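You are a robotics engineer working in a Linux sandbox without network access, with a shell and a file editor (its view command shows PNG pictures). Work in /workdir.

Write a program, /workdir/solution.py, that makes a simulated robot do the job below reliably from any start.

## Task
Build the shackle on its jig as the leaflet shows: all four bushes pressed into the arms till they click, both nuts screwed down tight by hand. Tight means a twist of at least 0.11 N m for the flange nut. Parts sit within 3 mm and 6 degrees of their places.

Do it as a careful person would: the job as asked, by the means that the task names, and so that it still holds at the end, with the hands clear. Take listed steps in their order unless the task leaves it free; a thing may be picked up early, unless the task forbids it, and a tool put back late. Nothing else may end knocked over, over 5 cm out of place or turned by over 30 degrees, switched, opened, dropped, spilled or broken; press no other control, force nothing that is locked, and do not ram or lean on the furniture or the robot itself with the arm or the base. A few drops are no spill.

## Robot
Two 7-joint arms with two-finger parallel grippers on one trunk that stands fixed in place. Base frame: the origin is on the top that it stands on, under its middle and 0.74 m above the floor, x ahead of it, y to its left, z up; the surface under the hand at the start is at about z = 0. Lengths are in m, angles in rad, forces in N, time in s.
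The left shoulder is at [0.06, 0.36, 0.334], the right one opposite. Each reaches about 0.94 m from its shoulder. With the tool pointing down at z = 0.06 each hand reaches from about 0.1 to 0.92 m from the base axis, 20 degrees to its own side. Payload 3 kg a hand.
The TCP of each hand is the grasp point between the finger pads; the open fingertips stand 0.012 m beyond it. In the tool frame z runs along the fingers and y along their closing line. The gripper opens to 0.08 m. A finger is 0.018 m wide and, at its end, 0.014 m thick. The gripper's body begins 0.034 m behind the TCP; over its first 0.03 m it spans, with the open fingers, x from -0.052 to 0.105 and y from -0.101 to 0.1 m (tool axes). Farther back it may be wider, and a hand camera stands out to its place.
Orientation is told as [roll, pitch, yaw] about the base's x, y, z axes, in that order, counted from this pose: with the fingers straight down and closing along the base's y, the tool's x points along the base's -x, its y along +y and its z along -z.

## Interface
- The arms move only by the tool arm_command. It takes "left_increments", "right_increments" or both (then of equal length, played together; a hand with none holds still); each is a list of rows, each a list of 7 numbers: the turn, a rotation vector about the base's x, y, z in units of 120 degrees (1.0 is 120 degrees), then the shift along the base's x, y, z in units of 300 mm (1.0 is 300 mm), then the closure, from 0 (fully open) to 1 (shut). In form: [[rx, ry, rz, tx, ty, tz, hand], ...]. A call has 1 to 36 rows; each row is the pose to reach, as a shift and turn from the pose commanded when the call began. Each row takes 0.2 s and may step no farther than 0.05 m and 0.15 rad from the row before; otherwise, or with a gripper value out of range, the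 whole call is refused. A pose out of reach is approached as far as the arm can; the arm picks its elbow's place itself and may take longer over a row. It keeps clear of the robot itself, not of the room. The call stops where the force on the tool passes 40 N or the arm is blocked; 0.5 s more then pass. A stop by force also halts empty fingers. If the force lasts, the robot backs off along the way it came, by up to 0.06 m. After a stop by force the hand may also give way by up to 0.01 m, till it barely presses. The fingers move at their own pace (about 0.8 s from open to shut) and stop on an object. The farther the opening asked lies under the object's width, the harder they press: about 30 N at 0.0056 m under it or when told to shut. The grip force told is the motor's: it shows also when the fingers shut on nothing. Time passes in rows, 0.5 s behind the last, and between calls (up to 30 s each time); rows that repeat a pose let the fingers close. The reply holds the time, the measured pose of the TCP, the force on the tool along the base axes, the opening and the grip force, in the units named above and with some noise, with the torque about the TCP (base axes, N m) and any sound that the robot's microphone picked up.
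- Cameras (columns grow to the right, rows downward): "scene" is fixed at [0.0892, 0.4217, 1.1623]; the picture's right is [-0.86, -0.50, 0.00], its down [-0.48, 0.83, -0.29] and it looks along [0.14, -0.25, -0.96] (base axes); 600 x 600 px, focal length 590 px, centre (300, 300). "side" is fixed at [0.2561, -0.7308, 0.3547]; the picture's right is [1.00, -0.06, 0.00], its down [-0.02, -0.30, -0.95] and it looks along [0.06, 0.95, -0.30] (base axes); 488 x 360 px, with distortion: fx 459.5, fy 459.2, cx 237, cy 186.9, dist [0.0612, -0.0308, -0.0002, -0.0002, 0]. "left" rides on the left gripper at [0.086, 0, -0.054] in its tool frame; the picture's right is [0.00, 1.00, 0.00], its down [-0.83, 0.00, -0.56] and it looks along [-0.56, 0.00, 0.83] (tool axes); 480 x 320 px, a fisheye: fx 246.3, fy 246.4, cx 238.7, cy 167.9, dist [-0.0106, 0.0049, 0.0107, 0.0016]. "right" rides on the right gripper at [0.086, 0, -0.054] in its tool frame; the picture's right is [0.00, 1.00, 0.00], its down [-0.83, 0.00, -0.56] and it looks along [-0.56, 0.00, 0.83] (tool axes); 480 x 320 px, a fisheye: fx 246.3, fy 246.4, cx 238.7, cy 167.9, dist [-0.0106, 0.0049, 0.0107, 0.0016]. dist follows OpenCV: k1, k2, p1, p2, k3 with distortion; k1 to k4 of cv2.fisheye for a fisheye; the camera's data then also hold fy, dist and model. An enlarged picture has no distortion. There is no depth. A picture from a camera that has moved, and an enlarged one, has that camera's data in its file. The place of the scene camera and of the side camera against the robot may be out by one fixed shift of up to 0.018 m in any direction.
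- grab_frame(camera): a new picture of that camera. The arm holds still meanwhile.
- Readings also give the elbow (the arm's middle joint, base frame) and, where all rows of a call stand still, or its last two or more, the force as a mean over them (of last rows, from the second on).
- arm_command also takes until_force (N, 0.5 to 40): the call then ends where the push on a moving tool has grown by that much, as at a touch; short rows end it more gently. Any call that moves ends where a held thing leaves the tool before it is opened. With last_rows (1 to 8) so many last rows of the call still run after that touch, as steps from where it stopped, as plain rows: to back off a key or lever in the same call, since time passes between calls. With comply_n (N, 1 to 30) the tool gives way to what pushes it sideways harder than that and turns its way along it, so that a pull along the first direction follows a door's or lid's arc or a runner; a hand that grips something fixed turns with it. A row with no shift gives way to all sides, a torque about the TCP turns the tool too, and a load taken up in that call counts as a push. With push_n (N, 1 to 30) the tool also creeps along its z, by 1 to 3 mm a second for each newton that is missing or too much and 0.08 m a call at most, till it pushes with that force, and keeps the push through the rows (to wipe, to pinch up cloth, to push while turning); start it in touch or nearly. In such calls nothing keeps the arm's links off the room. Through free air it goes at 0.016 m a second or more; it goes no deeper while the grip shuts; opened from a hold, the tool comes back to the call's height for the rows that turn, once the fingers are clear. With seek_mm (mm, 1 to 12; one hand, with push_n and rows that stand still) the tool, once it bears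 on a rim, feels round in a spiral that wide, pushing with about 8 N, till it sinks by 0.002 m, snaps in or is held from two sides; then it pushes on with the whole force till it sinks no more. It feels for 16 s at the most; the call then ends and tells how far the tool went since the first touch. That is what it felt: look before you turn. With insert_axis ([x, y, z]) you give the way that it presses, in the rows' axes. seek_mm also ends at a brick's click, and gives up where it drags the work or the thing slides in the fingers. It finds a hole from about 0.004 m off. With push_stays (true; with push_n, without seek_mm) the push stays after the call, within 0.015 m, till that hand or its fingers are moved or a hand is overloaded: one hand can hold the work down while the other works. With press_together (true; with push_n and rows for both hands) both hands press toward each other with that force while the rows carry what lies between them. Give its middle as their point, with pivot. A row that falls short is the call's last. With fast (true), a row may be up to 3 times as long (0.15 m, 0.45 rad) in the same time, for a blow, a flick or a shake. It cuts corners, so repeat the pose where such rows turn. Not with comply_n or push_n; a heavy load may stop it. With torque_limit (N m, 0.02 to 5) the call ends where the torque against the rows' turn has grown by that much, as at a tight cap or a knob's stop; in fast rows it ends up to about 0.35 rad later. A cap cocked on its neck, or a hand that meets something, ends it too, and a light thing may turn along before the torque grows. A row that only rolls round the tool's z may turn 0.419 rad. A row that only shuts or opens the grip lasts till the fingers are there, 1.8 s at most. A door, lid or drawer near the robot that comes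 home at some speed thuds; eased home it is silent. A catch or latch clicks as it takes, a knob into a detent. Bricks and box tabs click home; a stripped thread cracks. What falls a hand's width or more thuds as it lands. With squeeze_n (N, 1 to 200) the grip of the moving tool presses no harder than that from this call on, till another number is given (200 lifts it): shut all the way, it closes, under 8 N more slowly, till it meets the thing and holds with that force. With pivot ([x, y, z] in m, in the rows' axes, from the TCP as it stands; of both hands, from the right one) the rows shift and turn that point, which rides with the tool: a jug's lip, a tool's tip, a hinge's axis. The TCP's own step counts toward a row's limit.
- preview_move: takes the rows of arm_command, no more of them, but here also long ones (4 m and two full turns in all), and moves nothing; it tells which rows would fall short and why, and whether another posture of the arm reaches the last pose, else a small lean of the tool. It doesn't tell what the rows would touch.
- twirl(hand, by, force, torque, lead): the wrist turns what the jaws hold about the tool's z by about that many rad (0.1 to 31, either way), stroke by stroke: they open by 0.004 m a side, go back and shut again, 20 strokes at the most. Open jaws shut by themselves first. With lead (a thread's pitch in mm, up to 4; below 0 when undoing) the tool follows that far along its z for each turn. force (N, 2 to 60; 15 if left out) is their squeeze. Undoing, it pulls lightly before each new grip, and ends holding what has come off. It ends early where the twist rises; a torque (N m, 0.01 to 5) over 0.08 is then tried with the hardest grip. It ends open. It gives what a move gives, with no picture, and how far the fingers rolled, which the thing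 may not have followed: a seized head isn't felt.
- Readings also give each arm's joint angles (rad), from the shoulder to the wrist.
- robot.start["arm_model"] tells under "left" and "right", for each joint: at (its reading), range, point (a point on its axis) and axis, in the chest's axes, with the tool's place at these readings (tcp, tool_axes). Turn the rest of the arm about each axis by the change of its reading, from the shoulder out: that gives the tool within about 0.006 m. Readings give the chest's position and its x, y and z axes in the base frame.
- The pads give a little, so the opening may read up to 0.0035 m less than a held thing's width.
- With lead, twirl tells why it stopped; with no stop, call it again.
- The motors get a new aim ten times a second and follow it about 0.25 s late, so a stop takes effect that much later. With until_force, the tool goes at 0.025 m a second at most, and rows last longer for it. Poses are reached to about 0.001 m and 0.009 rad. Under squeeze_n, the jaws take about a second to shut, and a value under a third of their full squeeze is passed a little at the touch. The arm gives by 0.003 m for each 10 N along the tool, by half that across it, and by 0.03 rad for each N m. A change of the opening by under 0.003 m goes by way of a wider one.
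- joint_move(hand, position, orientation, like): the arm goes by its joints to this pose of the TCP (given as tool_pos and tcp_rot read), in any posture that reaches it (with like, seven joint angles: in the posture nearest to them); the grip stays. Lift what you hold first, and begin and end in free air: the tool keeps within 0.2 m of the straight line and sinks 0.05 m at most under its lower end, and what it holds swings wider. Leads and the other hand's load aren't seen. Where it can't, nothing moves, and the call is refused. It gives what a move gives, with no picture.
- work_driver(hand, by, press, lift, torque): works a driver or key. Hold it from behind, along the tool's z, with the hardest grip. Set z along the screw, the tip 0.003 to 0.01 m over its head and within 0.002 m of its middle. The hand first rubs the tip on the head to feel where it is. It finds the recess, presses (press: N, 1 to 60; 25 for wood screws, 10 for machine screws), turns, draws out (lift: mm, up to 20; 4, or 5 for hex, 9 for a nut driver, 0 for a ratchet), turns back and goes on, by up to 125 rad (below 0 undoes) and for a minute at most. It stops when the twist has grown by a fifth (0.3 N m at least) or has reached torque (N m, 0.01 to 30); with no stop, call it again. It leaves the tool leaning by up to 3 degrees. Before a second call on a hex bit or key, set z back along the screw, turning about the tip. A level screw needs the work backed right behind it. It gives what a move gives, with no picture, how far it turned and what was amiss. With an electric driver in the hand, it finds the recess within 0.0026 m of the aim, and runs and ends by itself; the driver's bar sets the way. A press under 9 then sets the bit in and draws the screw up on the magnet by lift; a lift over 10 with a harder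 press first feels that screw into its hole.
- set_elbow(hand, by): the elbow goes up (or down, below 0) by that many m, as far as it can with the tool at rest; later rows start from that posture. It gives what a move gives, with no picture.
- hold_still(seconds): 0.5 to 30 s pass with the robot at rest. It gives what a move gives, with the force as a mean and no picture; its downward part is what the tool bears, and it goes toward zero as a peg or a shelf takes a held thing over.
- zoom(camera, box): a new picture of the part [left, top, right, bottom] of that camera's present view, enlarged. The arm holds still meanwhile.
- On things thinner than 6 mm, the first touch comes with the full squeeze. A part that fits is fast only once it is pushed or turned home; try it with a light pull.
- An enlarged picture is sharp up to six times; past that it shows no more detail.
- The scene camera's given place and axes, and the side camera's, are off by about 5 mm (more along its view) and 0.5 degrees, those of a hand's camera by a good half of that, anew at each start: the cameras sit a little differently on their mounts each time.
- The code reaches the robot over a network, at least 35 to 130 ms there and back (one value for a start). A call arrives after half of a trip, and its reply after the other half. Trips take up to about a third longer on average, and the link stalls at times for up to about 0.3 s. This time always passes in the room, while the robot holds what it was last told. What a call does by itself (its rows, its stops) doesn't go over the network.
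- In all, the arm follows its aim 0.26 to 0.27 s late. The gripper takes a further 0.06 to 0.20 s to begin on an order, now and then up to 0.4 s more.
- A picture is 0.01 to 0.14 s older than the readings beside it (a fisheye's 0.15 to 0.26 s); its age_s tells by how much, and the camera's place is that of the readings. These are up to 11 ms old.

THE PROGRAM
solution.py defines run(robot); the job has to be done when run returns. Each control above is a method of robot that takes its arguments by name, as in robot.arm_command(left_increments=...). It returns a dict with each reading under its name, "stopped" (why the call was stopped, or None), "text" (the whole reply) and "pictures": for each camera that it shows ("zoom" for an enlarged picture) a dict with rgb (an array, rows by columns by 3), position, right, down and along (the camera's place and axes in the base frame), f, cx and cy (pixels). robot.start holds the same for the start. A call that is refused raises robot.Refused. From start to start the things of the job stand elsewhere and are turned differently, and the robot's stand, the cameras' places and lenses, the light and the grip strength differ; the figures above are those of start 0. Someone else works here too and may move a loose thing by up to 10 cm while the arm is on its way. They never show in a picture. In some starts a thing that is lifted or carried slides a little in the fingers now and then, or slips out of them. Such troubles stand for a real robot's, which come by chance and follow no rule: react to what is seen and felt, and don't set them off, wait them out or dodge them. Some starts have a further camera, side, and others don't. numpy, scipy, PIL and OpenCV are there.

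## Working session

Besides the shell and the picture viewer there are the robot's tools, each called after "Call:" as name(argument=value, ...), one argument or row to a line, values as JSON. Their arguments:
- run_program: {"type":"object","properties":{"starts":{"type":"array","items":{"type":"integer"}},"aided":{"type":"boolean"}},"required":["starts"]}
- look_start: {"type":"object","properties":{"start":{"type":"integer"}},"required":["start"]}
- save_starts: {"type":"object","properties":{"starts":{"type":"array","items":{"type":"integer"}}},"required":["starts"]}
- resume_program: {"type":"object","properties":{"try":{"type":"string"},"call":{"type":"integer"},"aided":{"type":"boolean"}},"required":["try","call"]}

Start 0 reads:
time: 0.0
left_tool_pos: [0.0687, 0.7798, 0.3421]
left_tcp_rot: [0.0, 0.0, 0.0]
left_ft_force: [0.0, -0.1, 0.1]
left_wrist_torque: [-0.02, 0.03, 0.01]
left_gripper_width: 0.0803
left_finger_force: 0.0
left_joint angles: [-1.491, -0.396, -0.056, 2.457, -0.024, 1.08, -1.531]
left_elbow: [0.0539, 0.3154, 0.6581]
right_tool_pos: [0.5396, 0.0414, 0.2561]
right_tcp_rot: [0.0, 0.0, 0.0]
right_ft_force: [0.3, -0.7, -0.4]
right_wrist_torque: [-0.01, -0.01, -0.03]
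right_gripper_width: 0.08
right_finger_force: 0.1
right_joint angles: [0.623, 0.305, 0.079, 1.864, -0.03, 0.974, 0.716]
right_elbow: [0.1972, -0.2528, 0.6087]
chest position: [-0.0001, -0.0001, 0.334]
chest axes: [[1.0, 0.0, 0.0], [0.0, 1.0, 0.0], [0.0, 0.0, 1.0]]
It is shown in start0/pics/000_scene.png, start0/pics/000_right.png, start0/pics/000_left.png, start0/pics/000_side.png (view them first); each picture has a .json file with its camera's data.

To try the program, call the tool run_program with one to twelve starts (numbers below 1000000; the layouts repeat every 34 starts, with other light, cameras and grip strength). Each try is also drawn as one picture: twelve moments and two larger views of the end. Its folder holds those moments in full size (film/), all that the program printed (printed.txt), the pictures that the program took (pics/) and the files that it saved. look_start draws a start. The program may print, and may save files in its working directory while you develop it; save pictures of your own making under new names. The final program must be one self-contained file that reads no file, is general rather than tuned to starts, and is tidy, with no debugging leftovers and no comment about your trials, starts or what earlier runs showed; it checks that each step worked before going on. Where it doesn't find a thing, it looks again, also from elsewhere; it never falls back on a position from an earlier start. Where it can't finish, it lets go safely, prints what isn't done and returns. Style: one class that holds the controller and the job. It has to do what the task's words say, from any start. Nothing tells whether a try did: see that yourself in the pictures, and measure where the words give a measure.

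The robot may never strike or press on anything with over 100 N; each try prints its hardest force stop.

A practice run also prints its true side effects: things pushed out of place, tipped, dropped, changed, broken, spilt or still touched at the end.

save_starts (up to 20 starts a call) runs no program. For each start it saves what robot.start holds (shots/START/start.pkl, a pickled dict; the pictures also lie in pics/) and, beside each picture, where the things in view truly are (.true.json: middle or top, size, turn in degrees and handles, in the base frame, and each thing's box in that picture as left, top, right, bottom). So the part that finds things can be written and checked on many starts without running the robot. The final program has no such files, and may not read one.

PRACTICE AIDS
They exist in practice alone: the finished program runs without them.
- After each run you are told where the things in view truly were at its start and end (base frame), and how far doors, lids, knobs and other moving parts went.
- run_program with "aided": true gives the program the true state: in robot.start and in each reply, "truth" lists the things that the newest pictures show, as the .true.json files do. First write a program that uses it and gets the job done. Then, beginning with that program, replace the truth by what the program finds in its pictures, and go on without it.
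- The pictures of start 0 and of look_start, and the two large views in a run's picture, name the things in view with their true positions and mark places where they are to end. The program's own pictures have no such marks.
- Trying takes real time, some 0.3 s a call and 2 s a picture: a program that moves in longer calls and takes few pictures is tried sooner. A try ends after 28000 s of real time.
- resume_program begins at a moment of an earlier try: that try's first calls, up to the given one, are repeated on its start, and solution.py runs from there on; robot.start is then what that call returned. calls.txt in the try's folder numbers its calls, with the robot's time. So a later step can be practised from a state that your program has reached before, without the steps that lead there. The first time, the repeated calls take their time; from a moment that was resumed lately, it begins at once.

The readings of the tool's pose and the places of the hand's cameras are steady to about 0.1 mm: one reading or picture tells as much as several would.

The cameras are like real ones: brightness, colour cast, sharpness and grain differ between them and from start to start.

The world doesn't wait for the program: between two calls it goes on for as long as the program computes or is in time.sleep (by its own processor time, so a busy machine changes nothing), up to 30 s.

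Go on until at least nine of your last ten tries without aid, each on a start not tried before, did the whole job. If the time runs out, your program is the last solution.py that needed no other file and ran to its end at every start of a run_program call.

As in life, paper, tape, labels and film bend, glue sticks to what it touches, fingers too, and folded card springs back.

```bash
cd /workdir; ls -laR . | head -50; cat start0/pics/*.json; nproc; free -g; python3 -V
```

```text
.:
total 16
drwxr-xr-x  4 agent agent 4096 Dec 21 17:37 .
drwxr-xr-x 22 root  root  4096 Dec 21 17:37 ..
drwxr-xr-x  2 agent agent 4096 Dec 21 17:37 pics
drwxr-xr-x  3 agent agent 4096 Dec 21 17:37 start0

./pics:
total 8
drwxr-xr-x 2 agent agent 4096 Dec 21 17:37 .
drwxr-xr-x 4 agent agent 4096 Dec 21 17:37 ..

./start0:
total 12
drwxr-xr-x 3 agent agent 4096 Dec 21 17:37 .
drwxr-xr-x 4 agent agent 4096 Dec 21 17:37 ..
drwxr-xr-x 2 agent agent 4096 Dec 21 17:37 pics

./start0/pics:
total 1088
drwxr-xr-x 2 agent agent   4096 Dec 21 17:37 .
drwxr-xr-x 3 agent agent   4096 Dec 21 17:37 ..
-rw-r--r-- 1 agent agent    274 Jan  1  1970 000_left.json
-rw-r--r-- 1 agent agent 195455 Jan  1  1970 000_left.png
-rw-r--r-- 1 agent agent    272 Jan  1  1970 000_right.json
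-rw-r--r-- 1 agent agent 183042 Jan  1  1970 000_right.png
-rw-r--r-- 1 agent agent    198 Jan  1  1970 000_scene.json
-rw-r--r-- 1 agent agent 466029 Jan  1  1970 000_scene.png
-rw-r--r-- 1 agent agent    279 Jan  1  1970 000_side.json
-rw-r--r-- 1 agent agent 238248 Jan  1  1970 000_side.png
{"position": [-0.0181, 0.7788, 0.3971], "right": [-0.0011, 1.0, -0.0011], "down": [0.8266, 0.0016, 0.5628], "along": [0.5628, -0.0003, -0.8266], "f": 246.3, "cx": 238.7, "cy": 167.9, "fy": 246.4, "dist": [-0.0106, 0.0049, 0.0107, 0.0016], "model": "fisheye", "age_s": 0.209}{"position": [0.453, 0.0409, 0.3098], "right": [-0.0006, 1.0, -0.0013], "down": [0.8266, 0.0012, 0.5629], "along": [0.5629, -0.0006, -0.8266], "f": 246.3, "cx": 238.7, "cy": 167.9, "fy": 246.4, "dist": [-0.0106, 0.0049, 0.0107, 0.0016], "model": "fisheye", "age_s": 0.233}{"position": [0.0892, 0.4217, 1.1623], "right": [-0.8632, -0.5049, 0.0], "down": [-0.4837, 0.827, -0.2863], "along": [0.1446, -0.2472, -0.9581], "f": 590.4, "cx": 300.0, "cy": 300.0, "age_s": 0.102}{"position": [0.2561, -0.7308, 0.3547], "right": [0.9979, -0.0642, 0.0], "down": [-0.0191, -0.2971, -0.9547], "along": [0.0613, 0.9527, -0.2977], "f": 459.5, "cx": 237.0, "cy": 186.9, "fy": 459.2, "dist": [0.0612, -0.0308, -0.0002, -0.0002, 0], "model": "radial", "age_s": 0.112}2
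               total        used        free      shared  buff/cache   available
Mem:               3           0           3           0           0           3
Swap:              0           0           0
Python 3.13.15
```

View /workdir/start0/pics/000_scene.png

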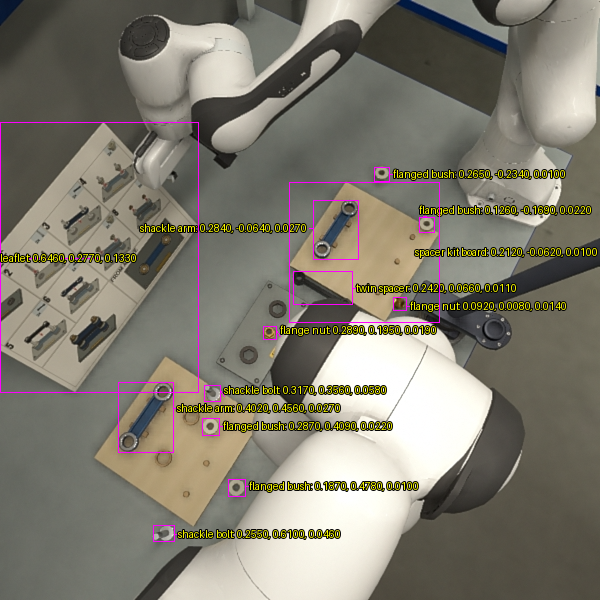

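View /workdir/start0/pics/000_right.png

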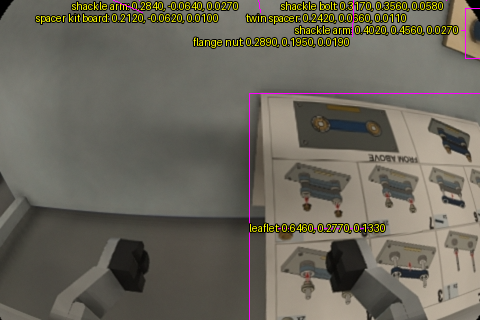

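View /workdir/start0/pics/000_left.png

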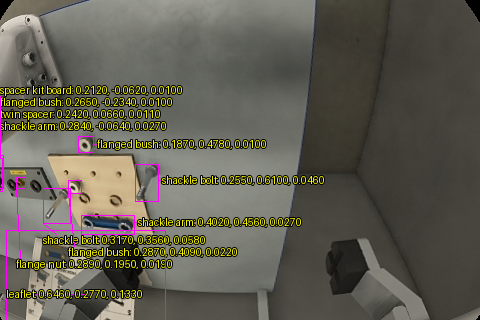

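View /workdir/start0/pics/000_side.png

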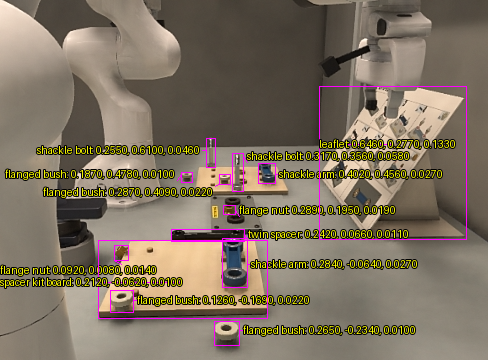

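Call:
save_starts(
  starts=[0,1,2,3,4,5,6,7,8,9,10,11,12,13,14,15,16,17,18,19],
)

```text
shots/0: start.pkl, pics/000_scene.true.json, pics/000_right.true.json, pics/000_left.true.json, pics/000_side.true.json
shots/1: start.pkl, pics/000_scene.true.json, pics/000_right.true.json, pics/000_left.true.json, pics/000_side.true.json
shots/2: start.pkl, pics/000_scene.true.json, pics/000_right.true.json, pics/000_left.true.json, pics/000_side.true.json
shots/3: start.pkl, pics/000_scene.true.json, pics/000_right.true.json, pics/000_left.true.json, pics/000_side.true.json
shots/4: start.pkl, pics/000_scene.true.json, pics/000_right.true.json, pics/000_left.true.json, pics/000_side.true.json
shots/5: start.pkl, pics/000_scene.true.json, pics/000_right.true.json, pics/000_left.true.json, pics/000_side.true.json
shots/6: start.pkl, pics/000_scene.true.json, pics/000_right.true.json, pics/000_left.true.json, pics/000_side.true.json
shots/7: start.pkl, pics/000_scene.true.json, pics/000_right.true.json, pics/000_left.true.json, pics/000_side.true.json
shots/8: start.pkl, pics/000_scene.true.json, pics/000_right.true.json, pics/000_left.true.json, pics/000_side.true.json
shots/9: start.pkl, pics/000_scene.true.json, pics/000_right.true.json, pics/000_left.true.json, pics/000_side.true.json
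shots/10: start.pkl, pics/000_scene.true.json, pics/000_right.true.json, pics/000_left.true.json, pics/000_side.true.json
shots/11: start.pkl, pics/000_scene.true.json, pics/000_right.true.json, pics/000_left.true.json, pics/000_side.true.json
shots/12: start.pkl, pics/000_scene.true.json, pics/000_right.true.json, pics/000_left.true.json, pics/000_side.true.json
shots/13: start.pkl, pics/000_scene.true.json, pics/000_right.true.json, pics/000_left.true.json, pics/000_side.true.json
shots/14: start.pkl, pics/000_scene.true.json, pics/000_right.true.json, pics/000_left.true.json, pics/000_side.true.json
shots/15: start.pkl, pics/000_scene.true.json, pics/000_right.true.json, pics/000_left.true.json, pics/000_side.true.json
shots/16: start.pkl, pics/000_scene.true.json, pics/000_right.true.json, pics/000_left.true.json, pics/000_side.true.json
shots/17: start.pkl, pics/000_scene.true.json, pics/000_right.true.json, pics/000_left.true.json, pics/000_side.true.json
shots/18: start.pkl, pics/000_scene.true.json, pics/000_right.true.json, pics/000_left.true.json, pics/000_side.true.json
shots/19: start.pkl, pics/000_scene.true.json, pics/000_right.true.json, pics/000_left.true.json, pics/000_side.true.json
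```

Call:
look_start(
  start=1,
)

```text
time: 0.0
left_tool_pos: [0.4562, 0.2599, 0.3263]
left_tcp_rot: [0.0, 0.0, 0.0]
left_ft_force: [0.0, 0.7, 0.0]
left_wrist_torque: [0.0, 0.05, -0.01]
left_gripper_width: 0.0798
left_finger_force: 0.1
left_joint angles: [0.14, -0.419, 0.101, 2.519, 0.049, 1.042, 0.208]
left_elbow: [0.0042, 0.3576, 0.6579]
right_tool_pos: [0.465, -0.1382, 0.3403]
right_tcp_rot: [0.0, 0.0, -0.002]
right_ft_force: [0.4, -0.4, -0.6]
right_wrist_torque: [0.0, 0.01, 0.0]
right_gripper_width: 0.0799
right_finger_force: 0.0
right_joint angles: [1.152, -0.321, -0.609, 2.332, -0.206, 1.086, 0.665]
right_elbow: [0.0878, -0.4112, 0.6558]
chest position: [0.0, 0.0, 0.3339]
chest axes: [[1.0, -0.0004, 0.0], [0.0004, 1.0, 0.0], [0.0, 0.0, 1.0]]
pictures: runs/002_start1/pics/000_scene.png, runs/002_start1/pics/000_right.png, runs/002_start1/pics/000_left.png, runs/002_start1/pics/000_side.png
```

```bash
cd /workdir; cat shots/0/pics/000_scene.true.json; echo; cat shots/1/pics/000_scene.true.json; echo; python3 -c "
import pickle
d=pickle.load(open('shots/0/start.pkl','rb'))
for k,v in d.items():
    if k=='pictures':
        for c,p in v.items(): print(c,{a:(b.shape if a=='rgb' else b) for a,b in p.items()})
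    else: print(k,repr(v))
"; pip list 2>/dev/null; which gcc g++ cc
```

```text
{"time_s": 0.0, "things": [{"name": "shackle arm", "centre": [0.402, 0.456, 0.027], "size": [0.146, 0.034, 0.014], "yaw": -92.0, "tilt": 0, "foot_top_z": [0.02, 0.034], "box": [118, 382, 173, 452]}, {"name": "shackle arm", "centre": [0.284, -0.064, 0.027], "size": [0.146, 0.034, 0.014], "yaw": -92.0, "tilt": 0, "foot_top_z": [0.02, 0.034], "box": [313, 200, 358, 259]}, {"name": "shackle bolt", "centre": [0.255, 0.61, 0.046], "size": [0.027, 0.027, 0.092], "yaw": -13.0, "tilt": 0, "foot_top_z": [0.0, 0.092], "box": [153, 525, 174, 541]}, {"name": "shackle bolt", "centre": [0.317, 0.356, 0.058], "size": [0.027, 0.027, 0.092], "yaw": 56.0, "tilt": 0, "foot_top_z": [0.012, 0.104], "box": [204, 385, 220, 401]}, {"name": "twin spacer", "centre": [0.242, 0.066, 0.011], "size": [0.136, 0.025, 0.022], "yaw": 178.0, "tilt": 0, "foot_top_z": [0.0, 0.022], "box": [293, 271, 352, 304]}, {"name": "flanged bush", "centre": [0.187, 0.478, 0.01], "size": [0.03, 0.029, 0.02], "yaw": 59.0, "tilt": 0, "foot_top_z": [0.0, 0.02], "box": [228, 479, 245, 496]}, {"name": "flanged bush", "centre": [0.287, 0.409, 0.022], "size": [0.03, 0.029, 0.02], "yaw": -175.0, "tilt": 0, "foot_top_z": [0.012, 0.032], "box": [202, 418, 219, 435]}, {"name": "flanged bush", "centre": [0.126, -0.169, 0.022], "size": [0.03, 0.029, 0.02], "yaw": -158.0, "tilt": 0, "foot_top_z": [0.012, 0.032], "box": [419, 217, 434, 232]}, {"name": "flanged bush", "centre": [0.265, -0.234, 0.01], "size": [0.03, 0.029, 0.02], "yaw": 128.0, "tilt": 0, "foot_top_z": [0.0, 0.02], "box": [374, 167, 389, 181]}, {"name": "flange nut", "centre": [0.289, 0.195, 0.019], "size": [0.026, 0.025, 0.013], "yaw": -30.0, "tilt": 0, "foot_top_z": [0.012, 0.025], "box":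 [263, 326, 276, 339]}, {"name": "flange nut", "centre": [0.092, 0.008, 0.014], "size": [0.026, 0.025, 0.013], "yaw": 139.0, "tilt": 51, "foot_top_z": [-0.003, 0.032], "box": [393, 297, 406, 310]}, {"name": "leaflet", "centre": [0.646, 0.277, 0.133], "size": [0.42, 0.193, 0.265], "yaw": -92.0, "tilt": 0, "foot_top_z": [0.0, 0.265], "box": [0, 122, 198, 392]}, {"name": "spacer kit board", "centre": [0.212, -0.062, 0.01], "size": [0.23, 0.23, 0.02], "yaw": -92.0, "tilt": 0, "foot_top_z": [0.0, 0.02], "box": [289, 182, 439, 322]}]}
{"time_s": 0.0, "things": [{"name": "shackle arm", "centre": [0.359, 0.311, 0.027], "size": [0.146, 0.034, 0.014], "yaw": -87.0, "tilt": 0, "foot_top_z": [0.02, 0.034], "box": [114, 218, 189, 267]}, {"name": "shackle arm", "centre": [0.361, -0.224, 0.027], "size": [0.146, 0.034, 0.014], "yaw": -69.0, "tilt": 0, "foot_top_z": [0.02, 0.034], "box": [381, 383, 477, 421]}, {"name": "shackle bolt", "centre": [0.372, 0.15, 0.046], "size": [0.027, 0.027, 0.092], "yaw": -71.0, "tilt": 0, "foot_top_z": [0.0, 0.092], "box": [225, 260, 241, 294]}, {"name": "shackle bolt", "centre": [0.381, 0.026, 0.046], "size": [0.027, 0.027, 0.092], "yaw": 106.0, "tilt": 0, "foot_top_z": [0.0, 0.092], "box": [290, 293, 306, 325]}, {"name": "twin spacer", "centre": [0.225, -0.013, 0.022], "size": [0.136, 0.025, 0.022], "yaw": 135.0, "tilt": 2, "foot_top_z": [0.009, 0.035], "box": [221, 387, 308, 422]}, {"name": "flanged bush", "centre": [0.138, 0.452, 0.01], "size": [0.03, 0.029, 0.02], "yaw": 97.0, "tilt": 0, "foot_top_z": [0.0, 0.02], "box": [0, 294, 14, 312]}, {"name": "flanged bush", "centre": [0.265, 0.319, 0.022], "size": [0.03, 0.029, 0.02], "yaw": -128.0, "tilt": 0, "foot_top_z": [0.012, 0.032], "box": [103, 272, 122, 290]}, {"name": "flanged bush", "centre": [0.252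, -0.208, 0.022], "size": [0.03, 0.029, 0.02], "yaw": -153.0, "tilt": 0, "foot_top_z": [0.012, 0.032], "box": [374, 446, 395, 468]}, {"name": "flanged bush", "centre": [0.263, -0.366, 0.022], "size": [0.03, 0.029, 0.02], "yaw": 67.0, "tilt": 0, "foot_top_z": [0.012, 0.032], "box": [473, 498, 496, 521]}, {"name": "flange nut", "centre": [0.156, 0.254, 0.007], "size": [0.026, 0.025, 0.013], "yaw": 125.0, "tilt": 180, "foot_top_z": [0.0, 0.013], "box": [96, 347, 112, 364]}, {"name": "flange nut", "centre": [0.355, -0.072, 0.007], "size": [0.026, 0.025, 0.013], "yaw": -178.0, "tilt": 0, "foot_top_z": [0.0, 0.013], "box": [332, 352, 348, 369]}, {"name": "leaflet", "centre": [0.553, 0.148, 0.133], "size": [0.42, 0.193, 0.265], "yaw": -93.0, "tilt": 0, "foot_top_z": [0.0, 0.265], "box": [168, 33, 409, 312]}, {"name": "bolt kit board", "centre": [0.287, 0.306, 0.01], "size": [0.23, 0.23, 0.02], "yaw": -87.0, "tilt": 0, "foot_top_z": [0.0, 0.02], "box": [33, 202, 223, 367]}, {"name": "spacer kit board", "centre": [0.294, -0.251, 0.01], "size": [0.23, 0.23, 0.02], "yaw": -69.0, "tilt": 0, "foot_top_z": [0.0, 0.02], "box": [334, 367, 502, 545]}]}
stopped None
text 'time: 0.0\nleft_tool_pos: [0.0687, 0.7798, 0.3421]\nleft_tcp_rot: [0.0, 0.0, 0.0]\nleft_ft_force: [0.0, -0.1, 0.1]\nleft_wrist_torque: [-0.02, 0.03, 0.01]\nleft_gripper_width: 0.0803\nleft_finger_force: 0.0\nleft_joint angles: [-1.491, -0.396, -0.056, 2.457, -0.024, 1.08, -1.531]\nleft_elbow: [0.0539, 0.3154, 0.6581]\nright_tool_pos: [0.5396, 0.0414, 0.2561]\nright_tcp_rot: [0.0, 0.0, 0.0]\nright_ft_force: [0.3, -0.7, -0.4]\nright_wrist_torque: [-0.01, -0.01, -0.03]\nright_gripper_width: 0.08\nright_finger_force: 0.1\nright_joint angles: [0.623, 0.305, 0.079, 1.864, -0.03, 0.974, 0.716]\nright_elbow: [0.1972, -0.2528, 0.6087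]\nchest position: [-0.0001, -0.0001, 0.334]\nchest axes: [[1.0, 0.0, 0.0], [0.0, 1.0, 0.0], [0.0, 0.0, 1.0]]'
time 0.0
left_tool_pos [0.0687, 0.7798, 0.3421]
left_tcp_rot [0.0, 0.0, 0.0]
left_ft_force [0.0, -0.1, 0.1]
left_wrist_torque [-0.02, 0.03, 0.01]
left_gripper_width 0.0803
left_finger_force 0.0
left_joint angles [-1.491, -0.396, -0.056, 2.457, -0.024, 1.08, -1.531]
left_elbow [0.0539, 0.3154, 0.6581]
right_tool_pos [0.5396, 0.0414, 0.2561]
right_tcp_rot [0.0, 0.0, 0.0]
right_ft_force [0.3, -0.7, -0.4]
right_wrist_torque [-0.01, -0.01, -0.03]
right_gripper_width 0.08
right_finger_force 0.1
right_joint angles [0.623, 0.305, 0.079, 1.864, -0.03, 0.974, 0.716]
right_elbow [0.1972, -0.2528, 0.6087]
chest position [-0.0001, -0.0001, 0.334]
chest axes [[1.0, 0.0, 0.0], [0.0, 1.0, 0.0], [0.0, 0.0, 1.0]]
scene {'position': array([0.0892, 0.4217, 1.1623]), 'right': array([-0.8632, -0.5049,  0.    ]), 'down': array([-0.4837,  0.827 , -0.2863]), 'along': array([ 0.1446, -0.2472, -0.9581]), 'f': 590.4, 'cx': 300.0, 'cy': 300.0, 'age_s': 0.102, 'rgb': (600, 600, 3)}
right {'position': array([0.453 , 0.0409, 0.3098]), 'right': array([-6.0e-04,  1.0e+00, -1.3e-03]), 'down': array([0.8266, 0.0012, 0.5629]), 'along': array([ 5.629e-01, -6.000e-04, -8.266e-01]), 'f': 246.3, 'cx': 238.7, 'cy': 167.9, 'fy': 246.4, 'dist': array([-0.0106,  0.0049,  0.0107,  0.0016]), 'model': 'fisheye', 'age_s': 0.233, 'rgb': (320, 480, 3)}
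left {'position': array([-0.0181,  0.7788,  0.3971]), 'right': array([-0.0011,  1.    , -0.0011]), 'down': array([0.8266, 0.0016, 0.5628]), 'along': array([ 5.628e-01, -3.000e-04, -8.266e-01]), 'f': 246.3, 'cx': 238.7, 'cy': 167.9, 'fy': 246.4, 'dist': array([-0.0106,  0.0049,  0.0107,  0.0016]), 'model': 'fisheye', 'age_s': 0.209, 'rgb': (320, 480, 3)}
side {'position': array([ 0.2561, -0.7308,  0.3547]), 'right': array([ 0.9979, -0.0642,  0.    ]), 'down': array([-0.0191, -0.2971, -0.9547]), 'along': array([ 0.0613,  0.9527, -0.2977]), 'f': 459.5, 'cx': 237.0, 'cy': 186.9, 'fy': 459.2, 'dist': array([ 0.0612, -0.0308, -0.0002, -0.0002,  0.    ]), 'model': 'radial', 'age_s': 0.112, 'rgb': (360, 488, 3)}
arm_model {'left': {'at': [-1.49069, -0.39619, -0.05498, 2.45742, -0.02409, 1.08001, -1.53013], 'range': [[-2.86234, 2.86234], [-1.72788, 1.72788], [-2.86234, 2.86234], [0.10472, 3.03687], [-2.86234, 2.86234], [-0.57596, 3.12414], [-3.64774, 2.07694]], 'point': [[0.06, 0.36, 0.0], [0.06, 0.36, 0.0], [0.0502, 0.2384, 0.2916], [0.0518, 0.3145, 0.3233], [0.0652, 0.6918, 0.2151], [0.0652, 0.6918, 0.2151], [0.0687, 0.7798, 0.1081]], 'axis': [[0.0, 0.0, -1.0], [-0.9968, 0.08, 0.0], [0.0309, 0.3847, -0.9225], [-0.9993, 0.0293, -0.0212], [-0.0358, -0.8812, 0.4714], [-0.9992, 0.0407, 0.0], [0.0, 0.0, 1.0]], 'slides': [False, False, False, False, False, False, False], 'tcp': [0.0687, 0.7798, 0.0081], 'tool_axes': [[-1.0, -0.0001, 0.0], [-0.0001, 1.0, 0.0], [0.0, 0.0, -1.0]]}, 'right': {'at': [0.62378, 0.30508, 0.07941, 1.86384, -0.02932, 0.97372, 0.71628], 'range': [[-2.86234, 2.86234], [-1.72788, 1.72788], [-2.86234, 2.86234], [0.10472, 3.03687], [-2.86234, 2.86234], [-0.57596, 3.12414], [-3.64774, 2.07694]], 'point': [[0.06, -0.36, 0.0], [0.06, -0.36, 0.0], [0.137, -0.3046, 0.3015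], [0.1969, -0.2534, 0.2768], [0.4731, -0.0164, 0.1291], [0.4731, -0.0164, 0.1291], [0.5395, 0.0413, 0.0221]], 'axis': [[0.0, 0.0, 1.0], [-0.5841, 0.8117, 0.0], [0.2437, 0.1754, 0.9538], [-0.6437, 0.7649, 0.0238], [0.6241, 0.5427, -0.5621], [-0.6564, 0.7544, -0.0005], [0.0004, -0.0003, -1.0]], 'slides': [False, False, False, False, False, False, False], 'tcp': [0.5396, 0.0413, -0.0779], 'tool_axes': [[-1.0, 0.0002, -0.0004], [0.0002, 1.0, -0.0003], [0.0004, -0.0003, -1.0]]}}which: no gcc in (/usr/local/sbin:/usr/local/bin:/usr/sbin:/usr/bin:/sbin:/bin)
which: no g++ in (/usr/local/sbin:/usr/local/bin:/usr/sbin:/usr/bin:/sbin:/bin)
which: no cc in (/usr/local/sbin:/usr/local/bin:/usr/sbin:/usr/bin:/sbin:/bin)
```

View /workdir/runs/002_start1/pics/000_scene.png

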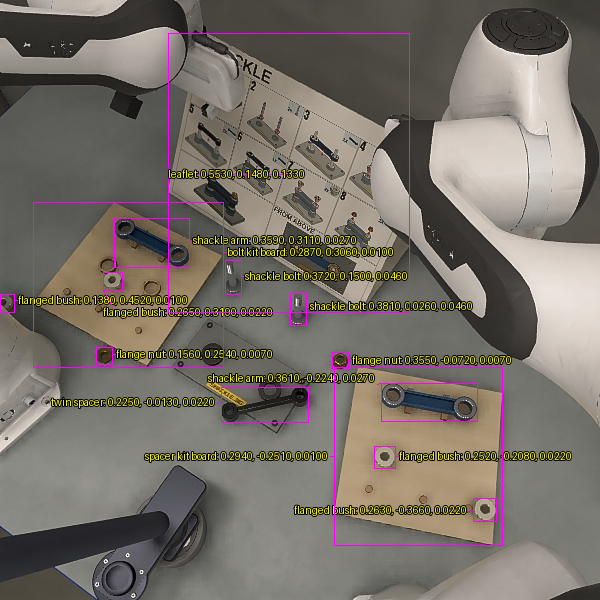

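Call:
save_starts(
  starts=[20,21,22,23,24,25,26,27,28,29,30,31,32,33,34,35,36,37,38,39],
)

```text
shots/20: start.pkl, pics/000_scene.true.json, pics/000_right.true.json, pics/000_left.true.json, pics/000_side.true.json
shots/21: start.pkl, pics/000_scene.true.json, pics/000_right.true.json, pics/000_left.true.json, pics/000_side.true.json
shots/22: start.pkl, pics/000_scene.true.json, pics/000_right.true.json, pics/000_left.true.json, pics/000_side.true.json
shots/23: start.pkl, pics/000_scene.true.json, pics/000_right.true.json, pics/000_left.true.json, pics/000_side.true.json
shots/24: start.pkl, pics/000_scene.true.json, pics/000_right.true.json, pics/000_left.true.json, pics/000_side.true.json
shots/25: start.pkl, pics/000_scene.true.json, pics/000_right.true.json, pics/000_left.true.json, pics/000_side.true.json
shots/26: start.pkl, pics/000_scene.true.json, pics/000_right.true.json, pics/000_left.true.json, pics/000_side.true.json
shots/27: start.pkl, pics/000_scene.true.json, pics/000_right.true.json, pics/000_left.true.json, pics/000_side.true.json
shots/28: start.pkl, pics/000_scene.true.json, pics/000_right.true.json, pics/000_left.true.json, pics/000_side.true.json
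shots/29: start.pkl, pics/000_scene.true.json, pics/000_right.true.json, pics/000_left.true.json, pics/000_side.true.json
shots/30: start.pkl, pics/000_scene.true.json, pics/000_right.true.json, pics/000_left.true.json, pics/000_side.true.json
shots/31: start.pkl, pics/000_scene.true.json, pics/000_right.true.json, pics/000_left.true.json, pics/000_side.true.json
shots/32: start.pkl, pics/000_scene.true.json, pics/000_right.true.json, pics/000_left.true.json, pics/000_side.true.json
shots/33: start.pkl, pics/000_scene.true.json, pics/000_right.true.json, pics/000_left.true.json, pics/000_side.true.json
shots/34: start.pkl, pics/000_scene.true.json, pics/000_right.true.json, pics/000_left.true.json, pics/000_side.true.json
shots/35: start.pkl, pics/000_scene.true.json, pics/000_right.true.json, pics/000_left.true.json, pics/000_side.true.json
shots/36: start.pkl, pics/000_scene.true.json, pics/000_right.true.json, pics/000_left.true.json, pics/000_side.true.json
shots/37: start.pkl, pics/000_scene.true.json, pics/000_right.true.json, pics/000_left.true.json, pics/000_side.true.json
shots/38: start.pkl, pics/000_scene.true.json, pics/000_right.true.json, pics/000_left.true.json, pics/000_side.true.json
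shots/39: start.pkl, pics/000_scene.true.json, pics/000_right.true.json, pics/000_left.true.json, pics/000_side.true.json
```

```bash
cd /workdir; python3 -c "
import importlib.metadata as m
print([(d.metadata['Name'],d.version) for d in m.distributions()])"
mkdir -p v; cat > mont.py <<'E'
import pickle,cv2,numpy as np,sys
ss=[int(a) for a in sys.argv[2:]]
ims=[]
for s in ss:
    d=pickle.load(open(f'shots/{s}/start.pkl','rb'))
    im=cv2.resize(d['pictures']['scene']['rgb'][:,:,::-1].copy(),(600,600))
    cv2.putText(im,str(s),(5,25),0,0.9,(0,255,255),2)
    ims.append(im)
while len(ims)%3: ims.append(np.zeros_like(ims[0]))
cv2.imwrite(sys.argv[1],np.vstack([np.hstack(ims[i:i+3]) for i in range(0,len(ims),3)]))
E
python3 mont.py v/m1.png 2 3 4 5 6 7;python3 mont.py v/m2.png 8 9 10 11 12 13
```

```text
[('opencv-python-headless', '4.12.0.88'), ('PyOpenGL', '3.1.10'), ('scipy', '1.16.1'), ('pillow', '12.3.0'), ('fsspec', '2024.12.0'), ('numpy', '2.3.5'), ('absl-py', '2.2.2'), ('glfw', '2.10.0'), ('mujoco', '3.10.0'), ('etils', '1.12.0'), ('typing_extensions', '4.15.0'), ('importlib_resources', '6.4.4'), ('zipp', '3.21.0')]
```

View /workdir/v/m1.png

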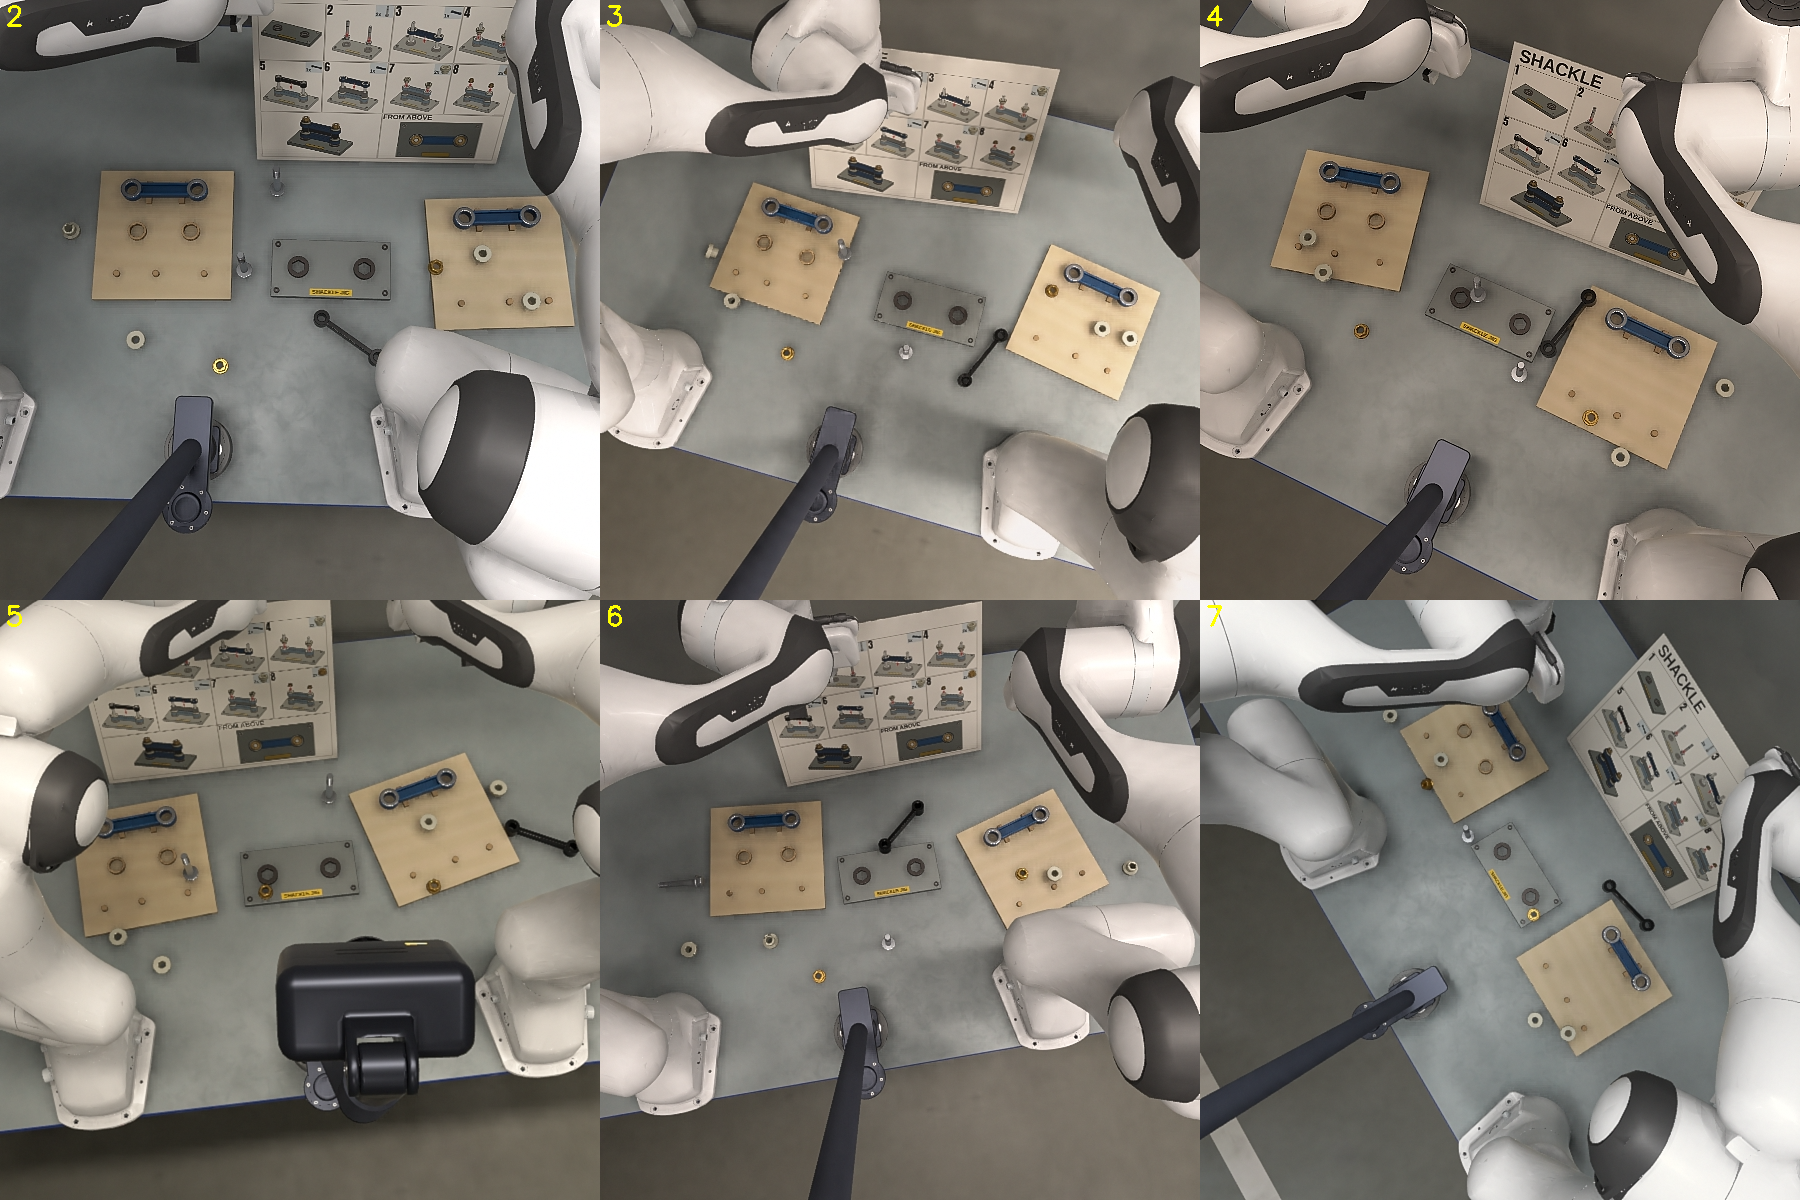

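```bash
cd /workdir; cat > tab.py <<'E'
import json,glob
for s in range(36):
    T={}
    for f in glob.glob(f'shots/{s}/pics/*.true.json'):
        for t in json.load(open(f))['things']:
            T[(t['name'],tuple(t['centre']))]=t
    print('==',s, [f.split('_')[-1][:-10] for f in glob.glob(f'shots/{s}/pics/*.true.json')].count('side'),end=' ')
    ab={'shackle arm':'A','shackle bolt':'B','twin spacer':'S','flanged bush':'u','flange nut':'n','leaflet':'L','bolt kit board':'K1','spacer kit board':'K2'}
    for k in sorted(T):
        t=T[k]; c=t['centre']
        print(f"{ab.get(k[0],k[0])}({c[0]*1000:.0f},{c[1]*1000:.0f},{c[2]*1000:.0f}"+(f" y{t['yaw']:.0f}" if ab.get(k[0],'J') in 'ASLK1K2J' else '')+(f" T{t['tilt']}" if t['tilt'] else '')+')',end=' ')
    print()
E
python3 tab.py
cat > solution.py <<'E'
import numpy as np, cv2
def run(robot):
    def sv(n,r):
        for c,p in r['pictures'].items():
            print(n,c,{k:(v.shape if k=='rgb' else v) for k,v in p.items()})
        print(r['text'][:1500])
    sv('a',robot.zoom(camera='scene',box=[250,0,510,170]))
    for b in ([250,0,380,110],[380,0,510,110],[250,60,380,170],[380,60,510,170],[260,200,400,340],[90,160,240,310],[420,190,580,340],[100,310,240,400]):
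        r=robot.zoom(camera='scene',box=b)
    sv('b',r)
E
```

```text
== 0 1 n(92,8,14 T51) n(289,195,19) u(126,-169,22) u(187,478,10) u(265,-234,10) u(287,409,22) L(646,277,133 y-92) A(284,-64,27 y-92) A(402,456,27 y-92) B(255,610,46) B(317,356,58) K2(212,-62,10 y-92) S(242,66,11 y178) 
== 1 1 K1(287,306,10 y-87) n(156,254,7 T180) n(355,-72,7) u(138,452,10) u(252,-208,22) u(263,-366,22) u(265,319,22) L(553,148,133 y-93) A(359,311,27 y-87) A(361,-224,27 y-69) B(372,150,46) B(381,26,46) K2(294,-251,10 y-69) S(225,-13,22 y135 T2) 
== 2 1 K1(354,83,10 y-88) n(132,-23,7) n(307,-375,19) u(169,114,10) u(250,-526,22) u(328,-450,22) u(356,243,10 T180) L(596,-276,133 y-89) A(394,-477,27 y-87) A(426,85,27 y-88) B(294,-55,46) B(441,-105,46) K2(322,-481,10 y-87) S(183,-231,11 y56) 
== 3 1 K1(335,204,10 y-94) n(144,141,7) n(396,-319,19) u(212,272,10) u(296,343,12 T66) u(341,-477,22) u(345,-423,22) L(602,1,133 y-82) A(407,200,27 y-94) A(428,-404,27 y-100) B(206,-77,46) B(359,88,58) K2(357,-391,10 y-100) S(234,-221,11 y-24) 
== 4 1 K1(353,345,10 y-77) n(180,235,7) n(206,-172,19) u(169,-238,10) u(240,333,22) u(284,388,22) u(342,-353,10) L(580,-53,133 y-87) A(371,-203,27 y-91) A(423,361,27 y-77) B(224,-38,46) B(316,80,58) K2(299,-201,10 y-91) S(335,-79,19 y-14 T11) 
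== 5 1 K1(350,271,10 y-85) n(245,-228,19) n(269,62,19) u(160,247,10) u(218,318,10) u(360,-236,22) u(416,-373,10) L(612,115,133 y-90) A(422,277,27 y-85) A(427,-228,27 y-76) B(316,187,58) B(439,-70,46) K2(357,-246,10 y-76) S(313,-432,11 y-117) 
== 6 1 K1(372,141,10 y-95) n(116,68,7) n(251,-364,19) u(200,153,10 T180) u(207,311,10) u(230,-587,10 T180) u(238,-425,22) L(625,-125,133 y-88) A(349,-371,27 y-73) A(444,134,27 y-95) B(157,-76,46) B(346,318,10 T95) K2(281,-392,10 y-73) S(389,-141,18 y-47 T8) 
== 7 1 K1(363,370,10 y-91) n(239,358,13 T42) n(286,11,19) u(178,-170,10) u(220,-224,22) u(250,523,10) u(291,382,22) L(634,80,133 y-91) A(397,-160,27 y-90) A(435,369,27 y-91) B(257,220,46) B(360,544,10 T95) K2(325,-160,10 y-90) S(461,-74,11 y102) 
== 8 1 K1(281,494,10 y-80) n(221,36,7) n(380,317,7) u(171,-57,10) u(187,504,22) u(202,582,22) u(308,-146,22) L(625,235,133 y-87) A(352,507,27 y-80) A(442,-30,27 y-87) B(156,123,46) B(192,238,46) K2(370,-33,10 y-87) S(397,172,11 y87) 
== 9 1 K1(359,338,10 y-87) n(285,224,19) n(306,-48,19) u(171,-196,10) u(241,412,22) u(244,-313,10) u(329,266,22) L(631,16,133 y-96) A(416,-133,27 y-91) A(431,341,27 y-87) B(286,497,46) B(488,405,46) K2(344,-133,10 y-91) S(387,125,18 y152 T6) 
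== 10 1 K1(328,281,10 y-89) n(162,121,7) n(281,-188,19) u(187,236,10) u(217,342,22) u(283,-256,22) u(288,-408,10) L(614,51,133 y-97) A(394,-219,27 y-88) A(400,282,27 y-89) B(368,75,46) B(406,149,46) K2(322,-221,10 y-88) S(238,-85,18 y118 T7) 
== 11 1 K1(373,356,10 y-89) n(148,130,7) n(277,312,19) u(230,381,14 T90) u(255,-168,22) u(270,-258,22) u(318,410,22) L(614,-16,133 y-93) A(366,-167,27 y-70) A(445,357,27 y-89) B(185,241,46) B(379,368,58) S(388,116,18 y-146 T6) 
== 12 1 K1(311,51,10 y-98) n(197,-43,19) n(354,-421,19) u(177,66,10) u(180,-460,10) u(256,165,22) u(295,-528,22) L(637,-300,133 y-95) A(382,41,27 y-98) A(424,-476,27 y-98) B(193,173,46) B(306,143,58) K2(352,-466,10 y-98) S(412,-194,11 y-135) 
== 13 1 K1(338,468,10 y-95) n(228,43,19) n(329,358,19) u(121,-155,10) u(150,-13,22) u(237,423,22) u(252,603,10) L(626,154,133 y-90) A(296,-44,27 y-71) A(410,461,27 y-95) B(265,178,58) B(459,276,46) S(370,213,11 y-87) 
== 14 1 K1(315,64,10 y-94) n(197,-115,7) n(334,-386,19) u(158,83,10) u(172,-435,10) u(293,125,22) u(302,-552,22) L(607,-232,133 y-94) A(387,59,27 y-94) A(416,-453,27 y-87) B(328,49,58) B(477,68,46) K2(344,-456,10 y-87) S(259,-257,22 y136 T3) 
== 15 1 K1(325,460,10 y-90) n(168,243,7) n(175,136,7) u(94,-173,10 T180) u(206,-40,22) u(259,574,22) u(343,435,22) L(582,126,133 y-91) A(329,-66,27 y-84) A(397,460,27 y-90) B(276,243,58) B(469,432,46) S(245,-234,18 y-116 T7) 
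== 16 1 K1(370,55,10 y-84) n(256,-388,14 T43) n(342,20,19) u(156,70,10) u(169,-430,10) u(269,-605,22) u(316,179,10) L(650,-168,133 y-91) A(429,-488,27 y-82) A(441,62,27 y-84) B(165,175,46) B(309,94,58) K2(358,-498,10 y-82) S(306,-504,23 y159) 
== 17 1 K1(351,442,10 y-96) n(159,21,7) n(247,373,19) u(246,-207,10) u(265,611,10) u(296,423,22) u(301,-23,22) L(616,332,133 y-93) A(411,-42,27 y-96) A(423,435,27 y-96) B(177,434,46) B(344,344,58) K2(340,-34,10 y-96) S(180,-81,11 y59) 
== 18 1 K1(343,79,10 y-90) n(245,44,19) n(354,-418,19) u(163,-479,10) u(171,71,10) u(249,140,22) u(318,-559,10) L(614,-118,133 y-88) A(414,-437,27 y-92) A(415,79,27 y-90) B(161,161,46) B(307,45,58) K2(342,-434,10 y-92) S(401,-165,18 y-30 T6) 
== 19 1 K1(321,333,10 y-79) n(191,110,7) n(194,166,7) u(189,-285,10 T180) u(189,339,14 T90) u(246,297,22) u(268,-187,22) L(633,134,133 y-95) A(391,347,27 y-79) A(409,-169,27 y-76) B(310,98,58) B(319,497,46) K2(339,-187,10 y-76) S(429,89,11 y16) 
== 20 1 K1(345,188,10 y-92) n(51,-217,7) n(151,44,7) u(186,-390,10) u(237,237,22) u(252,169,22) u(273,-461,22) L(595,-56,133 y-94) A(404,-357,27 y-91) A(417,185,27 y-92) B(167,107,46) B(393,357,10 T96) K2(332,-355,10 y-91) S(344,-68,21 y-138 T3) 
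== 21 1 K1(366,317,10 y-97) n(105,102,7) n(160,119,7) u(250,-206,22) u(260,280,22) u(287,-28,22) u(387,408,22) L(655,78,133 y-91) A(413,-112,27 y-84) A(438,308,27 y-97) B(316,340,58) B(372,122,46) K2(342,-120,10 y-84) S(349,-203,22 y109 T2) 
== 22 1 K1(344,83,10 y-84) n(100,1,7) n(357,-382,19) u(164,134,10) u(168,-584,10) u(171,-483,10) u(175,73,10) L(622,-332,133 y-87) A(416,90,27 y-84) A(418,-434,27 y-78) B(402,-89,46) B(480,-101,46) K2(348,-449,10 y-78) S(313,-514,23 y23) 
== 23 1 K1(372,170,10 y-91) n(170,-149,7) n(275,79,19) u(154,177,10) u(320,-348,22) u(343,204,22) u(351,-419,22) L(626,-208,133 y-98) A(426,-380,27 y-97) A(444,168,27 y-91) B(176,-107,10 T95) B(296,-114,58) K2(355,-371,10 y-97) S(227,-293,18 y149 T7) 
== 24 1 K1(334,395,10 y-77) n(315,-148,19) n(457,139,7) u(181,-273,10) u(264,-206,22) u(313,407,22) u(328,479,22) L(631,171,133 y-90) A(404,412,27 y-77) A(428,-167,27 y-76) B(377,79,46) B(439,189,46) K2(358,-184,10 y-76) S(289,13,22 y137 T3) 
== 25 1 n(187,-261,7 T180) n(214,33,19) u(88,160,10) u(209,254,22) u(277,-457,22) u(332,-322,22) L(647,-97,133 y-92) A(298,148,27 y-86) A(395,-310,27 y-58) B(393,-1,46) B(465,12,46) K2(334,-348,10 y-58) S(263,-105,22 y23 T2) 
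== 26 1 K1(367,279,10 y-87) n(185,-93,7) n(196,142,7) u(158,225,10) u(166,-295,10) u(169,288,10) u(299,-350,22) L(628,-108,133 y-89) A(401,-301,27 y-97) A(439,282,27 y-87) B(329,-62,58) B(410,152,46) S(253,-2,21 y165 T3) 
== 27 1 n(88,-166,7) n(348,35,19) u(164,125,10) u(174,-373,10) u(219,-526,10) u(266,172,22) L(647,-189,133 y-92) A(404,-345,27 y-87) A(425,135,27 y-88) B(174,-150,46) B(228,38,46) K2(332,-348,10 y-87) S(356,-499,12 y170 T90) 
== 28 1 K1(353,301,10 y-90) n(160,-114,7) n(328,232,19) u(264,-170,22) u(269,472,10) u(289,-321,22) u(299,281,22) L(637,-18,133 y-89) A(425,300,27 y-90) A(435,-211,27 y-86) B(161,162,46) B(364,170,46) K2(363,-216,10 y-86) S(458,22,11 y80) 
== 29 1 K1(311,379,10 y-114) n(247,-96,14 T46) n(248,341,19) u(169,-211,10) u(280,-235,22) u(307,412,22) u(308,498,22) L(633,156,133 y-84) A(377,350,27 y-114) A(444,-146,27 y-87) B(370,466,58) B(392,226,46) K2(372,-150,10 y-87) S(204,98,11 y98) 
== 30 1 K1(348,249,10 y-83) n(96,21,7) n(390,-226,19) u(180,-297,10 T180) u(219,254,10) u(245,309,22) u(342,-277,22) L(628,-53,133 y-93) A(419,258,27 y-83) A(430,-272,27 y-100) B(186,191,46) B(237,421,10 T95) K2(359,-259,10 y-100) S(162,-27,11 y-84) 
== 31 1 n(158,-25,19) n(285,-408,19) u(122,125,22) u(209,87,22) u(236,-511,22) u(265,-609,10) L(624,-62,133 y-89) A(317,58,27 y-79) A(361,-428,27 y-92) B(239,219,46) B(471,-74,46) K2(289,-426,10 y-92) S(368,-177,18 y121 T6) 
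== 32 1 K1(366,205,10 y-90) n(277,-253,19) n(336,103,19) u(182,218,10) u(184,-402,10) u(201,304,10) u(329,-495,10) L(631,-184,133 y-85) A(397,-360,27 y-90) A(438,206,27 y-90) B(188,183,10 T95) B(455,-93,46) K2(325,-360,10 y-90) S(416,-186,11 y143) 
== 33 1 K1(331,144,10 y-93) n(187,44,7) n(344,-317,19) u(161,217,10) u(206,-396,22) u(260,157,22) u(281,-542,10) L(648,-26,133 y-92) A(389,-432,27 y-105) A(403,141,27 y-93) B(346,14,46) B(466,-53,46) K2(319,-413,10 y-105) S(160,-160,11 y-103) 
== 34 1 K1(331,458,10 y-92) n(92,8,14 T51) n(289,195,19) u(126,-169,22) u(187,478,10) u(265,-234,10) u(287,409,22) L(646,277,133 y-92) A(284,-64,27 y-92) A(403,456,27 y-92) B(255,610,46) B(317,356,58) K2(212,-62,10 y-92) S(242,66,11 y178) 
== 35 1 K1(287,306,10 y-87) n(156,254,7 T180) n(355,-72,7) u(138,452,10) u(252,-208,22) u(263,-366,22) u(264,319,22) L(553,148,133 y-93) A(359,311,27 y-87) A(361,-224,27 y-69) B(372,150,46) B(381,26,46) S(225,-13,22 y135 T2) 
```

Call:
run_program(
  starts=[2],
  aided=true,
)

```text
start 2: the program ran to its end; ended at 1 s after 9 calls; force stops 0; side effects: none; picture: runs/004_start2/film.png
truly, at the start (base frame, m): shackle arm middle [0.426, 0.085, 0.027], turned -88.0 degrees; shackle arm middle [0.394, -0.477, 0.027], turned -87.0 degrees; shackle bolt middle [0.294, -0.055, 0.046], turned -87.0 degrees; shackle bolt middle [0.441, -0.105, 0.046], turned -162.0 degrees; twin spacer middle [0.183, -0.231, 0.011], turned 56.0 degrees; flanged bush middle [0.356, 0.243, 0.01], turned 3.0 degrees; flanged bush middle [0.169, 0.114, 0.01], turned -140.0 degrees; flanged bush middle [0.328, -0.45, 0.022], turned -113.0 degrees; flanged bush middle [0.25, -0.526, 0.022], turned -110.0 degrees; flange nut middle [0.132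, -0.023, 0.007], turned 137.0 degrees; flange nut middle [0.307, -0.375, 0.019], turned 98.0 degrees; leaflet middle [0.596, -0.276, 0.133], turned -89.0 degrees; spacer kit board middle [0.322, -0.481, 0.01], turned -87.0 degrees; bolt kit board middle [0.354, 0.083, 0.01], turned -88.0 degrees
truly, at the end (base frame, m): shackle arm middle [0.426, 0.085, 0.027], turned -88.0 degrees; shackle arm middle [0.394, -0.477, 0.027], turned -87.0 degrees; shackle bolt middle [0.294, -0.055, 0.046], turned -87.0 degrees; shackle bolt middle [0.441, -0.105, 0.046], turned -162.0 degrees; twin spacer middle [0.183, -0.231, 0.011], turned 56.0 degrees; flanged bush middle [0.356, 0.243, 0.01], turned 3.0 degrees; flanged bush middle [0.169, 0.114, 0.01], turned -140.0 degrees; flanged bush middle [0.328, -0.45, 0.022], turned -113.0 degrees; flanged bush middle [0.25, -0.526, 0.022], turned -110.0 degrees; flange nut middle [0.132, -0.023, 0.007], turned 137.0 degrees; flange nut middle [0.307, -0.375, 0.019], turned 98.0 degrees; leaflet middle [0.596, -0.276, 0.133], turned -89.0 degrees; spacer kit board middle [0.322, -0.481, 0.01], turned -87.0 degrees; bolt kit board middle [0.354, 0.083, 0.01], turned -88.0 degrees
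a zoom {'position': array([-0.0059, -0.1606,  1.0342]), 'right': array([ 0.0268, -0.9996,  0.    ]), 'down': array([-0.9721, -0.0261, -0.2332]), 'along': array([ 0.2331,  0.0063, -0.9724]), 'f': 1489.8, 'cx': 115.4, 'cy': 692.3, 'age_s': 0.026, 'rgb': (600, 600, 3)}
2.31 times; it has an f, cx and cy of its own
b zoom {'position': array([-0.0059, -0.1606,  1.0342]), 'right': array([ 0.0268, -0.9996,  0.    ]), 'down': array([-0.9721, -0.0261, -0.2332]), 'along': array([ 0.2331,  0.0063, -0.9724]), 'f': 2766.8, 'cx': 857.1, 'cy': 64.3, 'age_s': 0.035, 'rgb': (600, 600, 3)}
4.29 times; it has an f, cx and cy of its own
```

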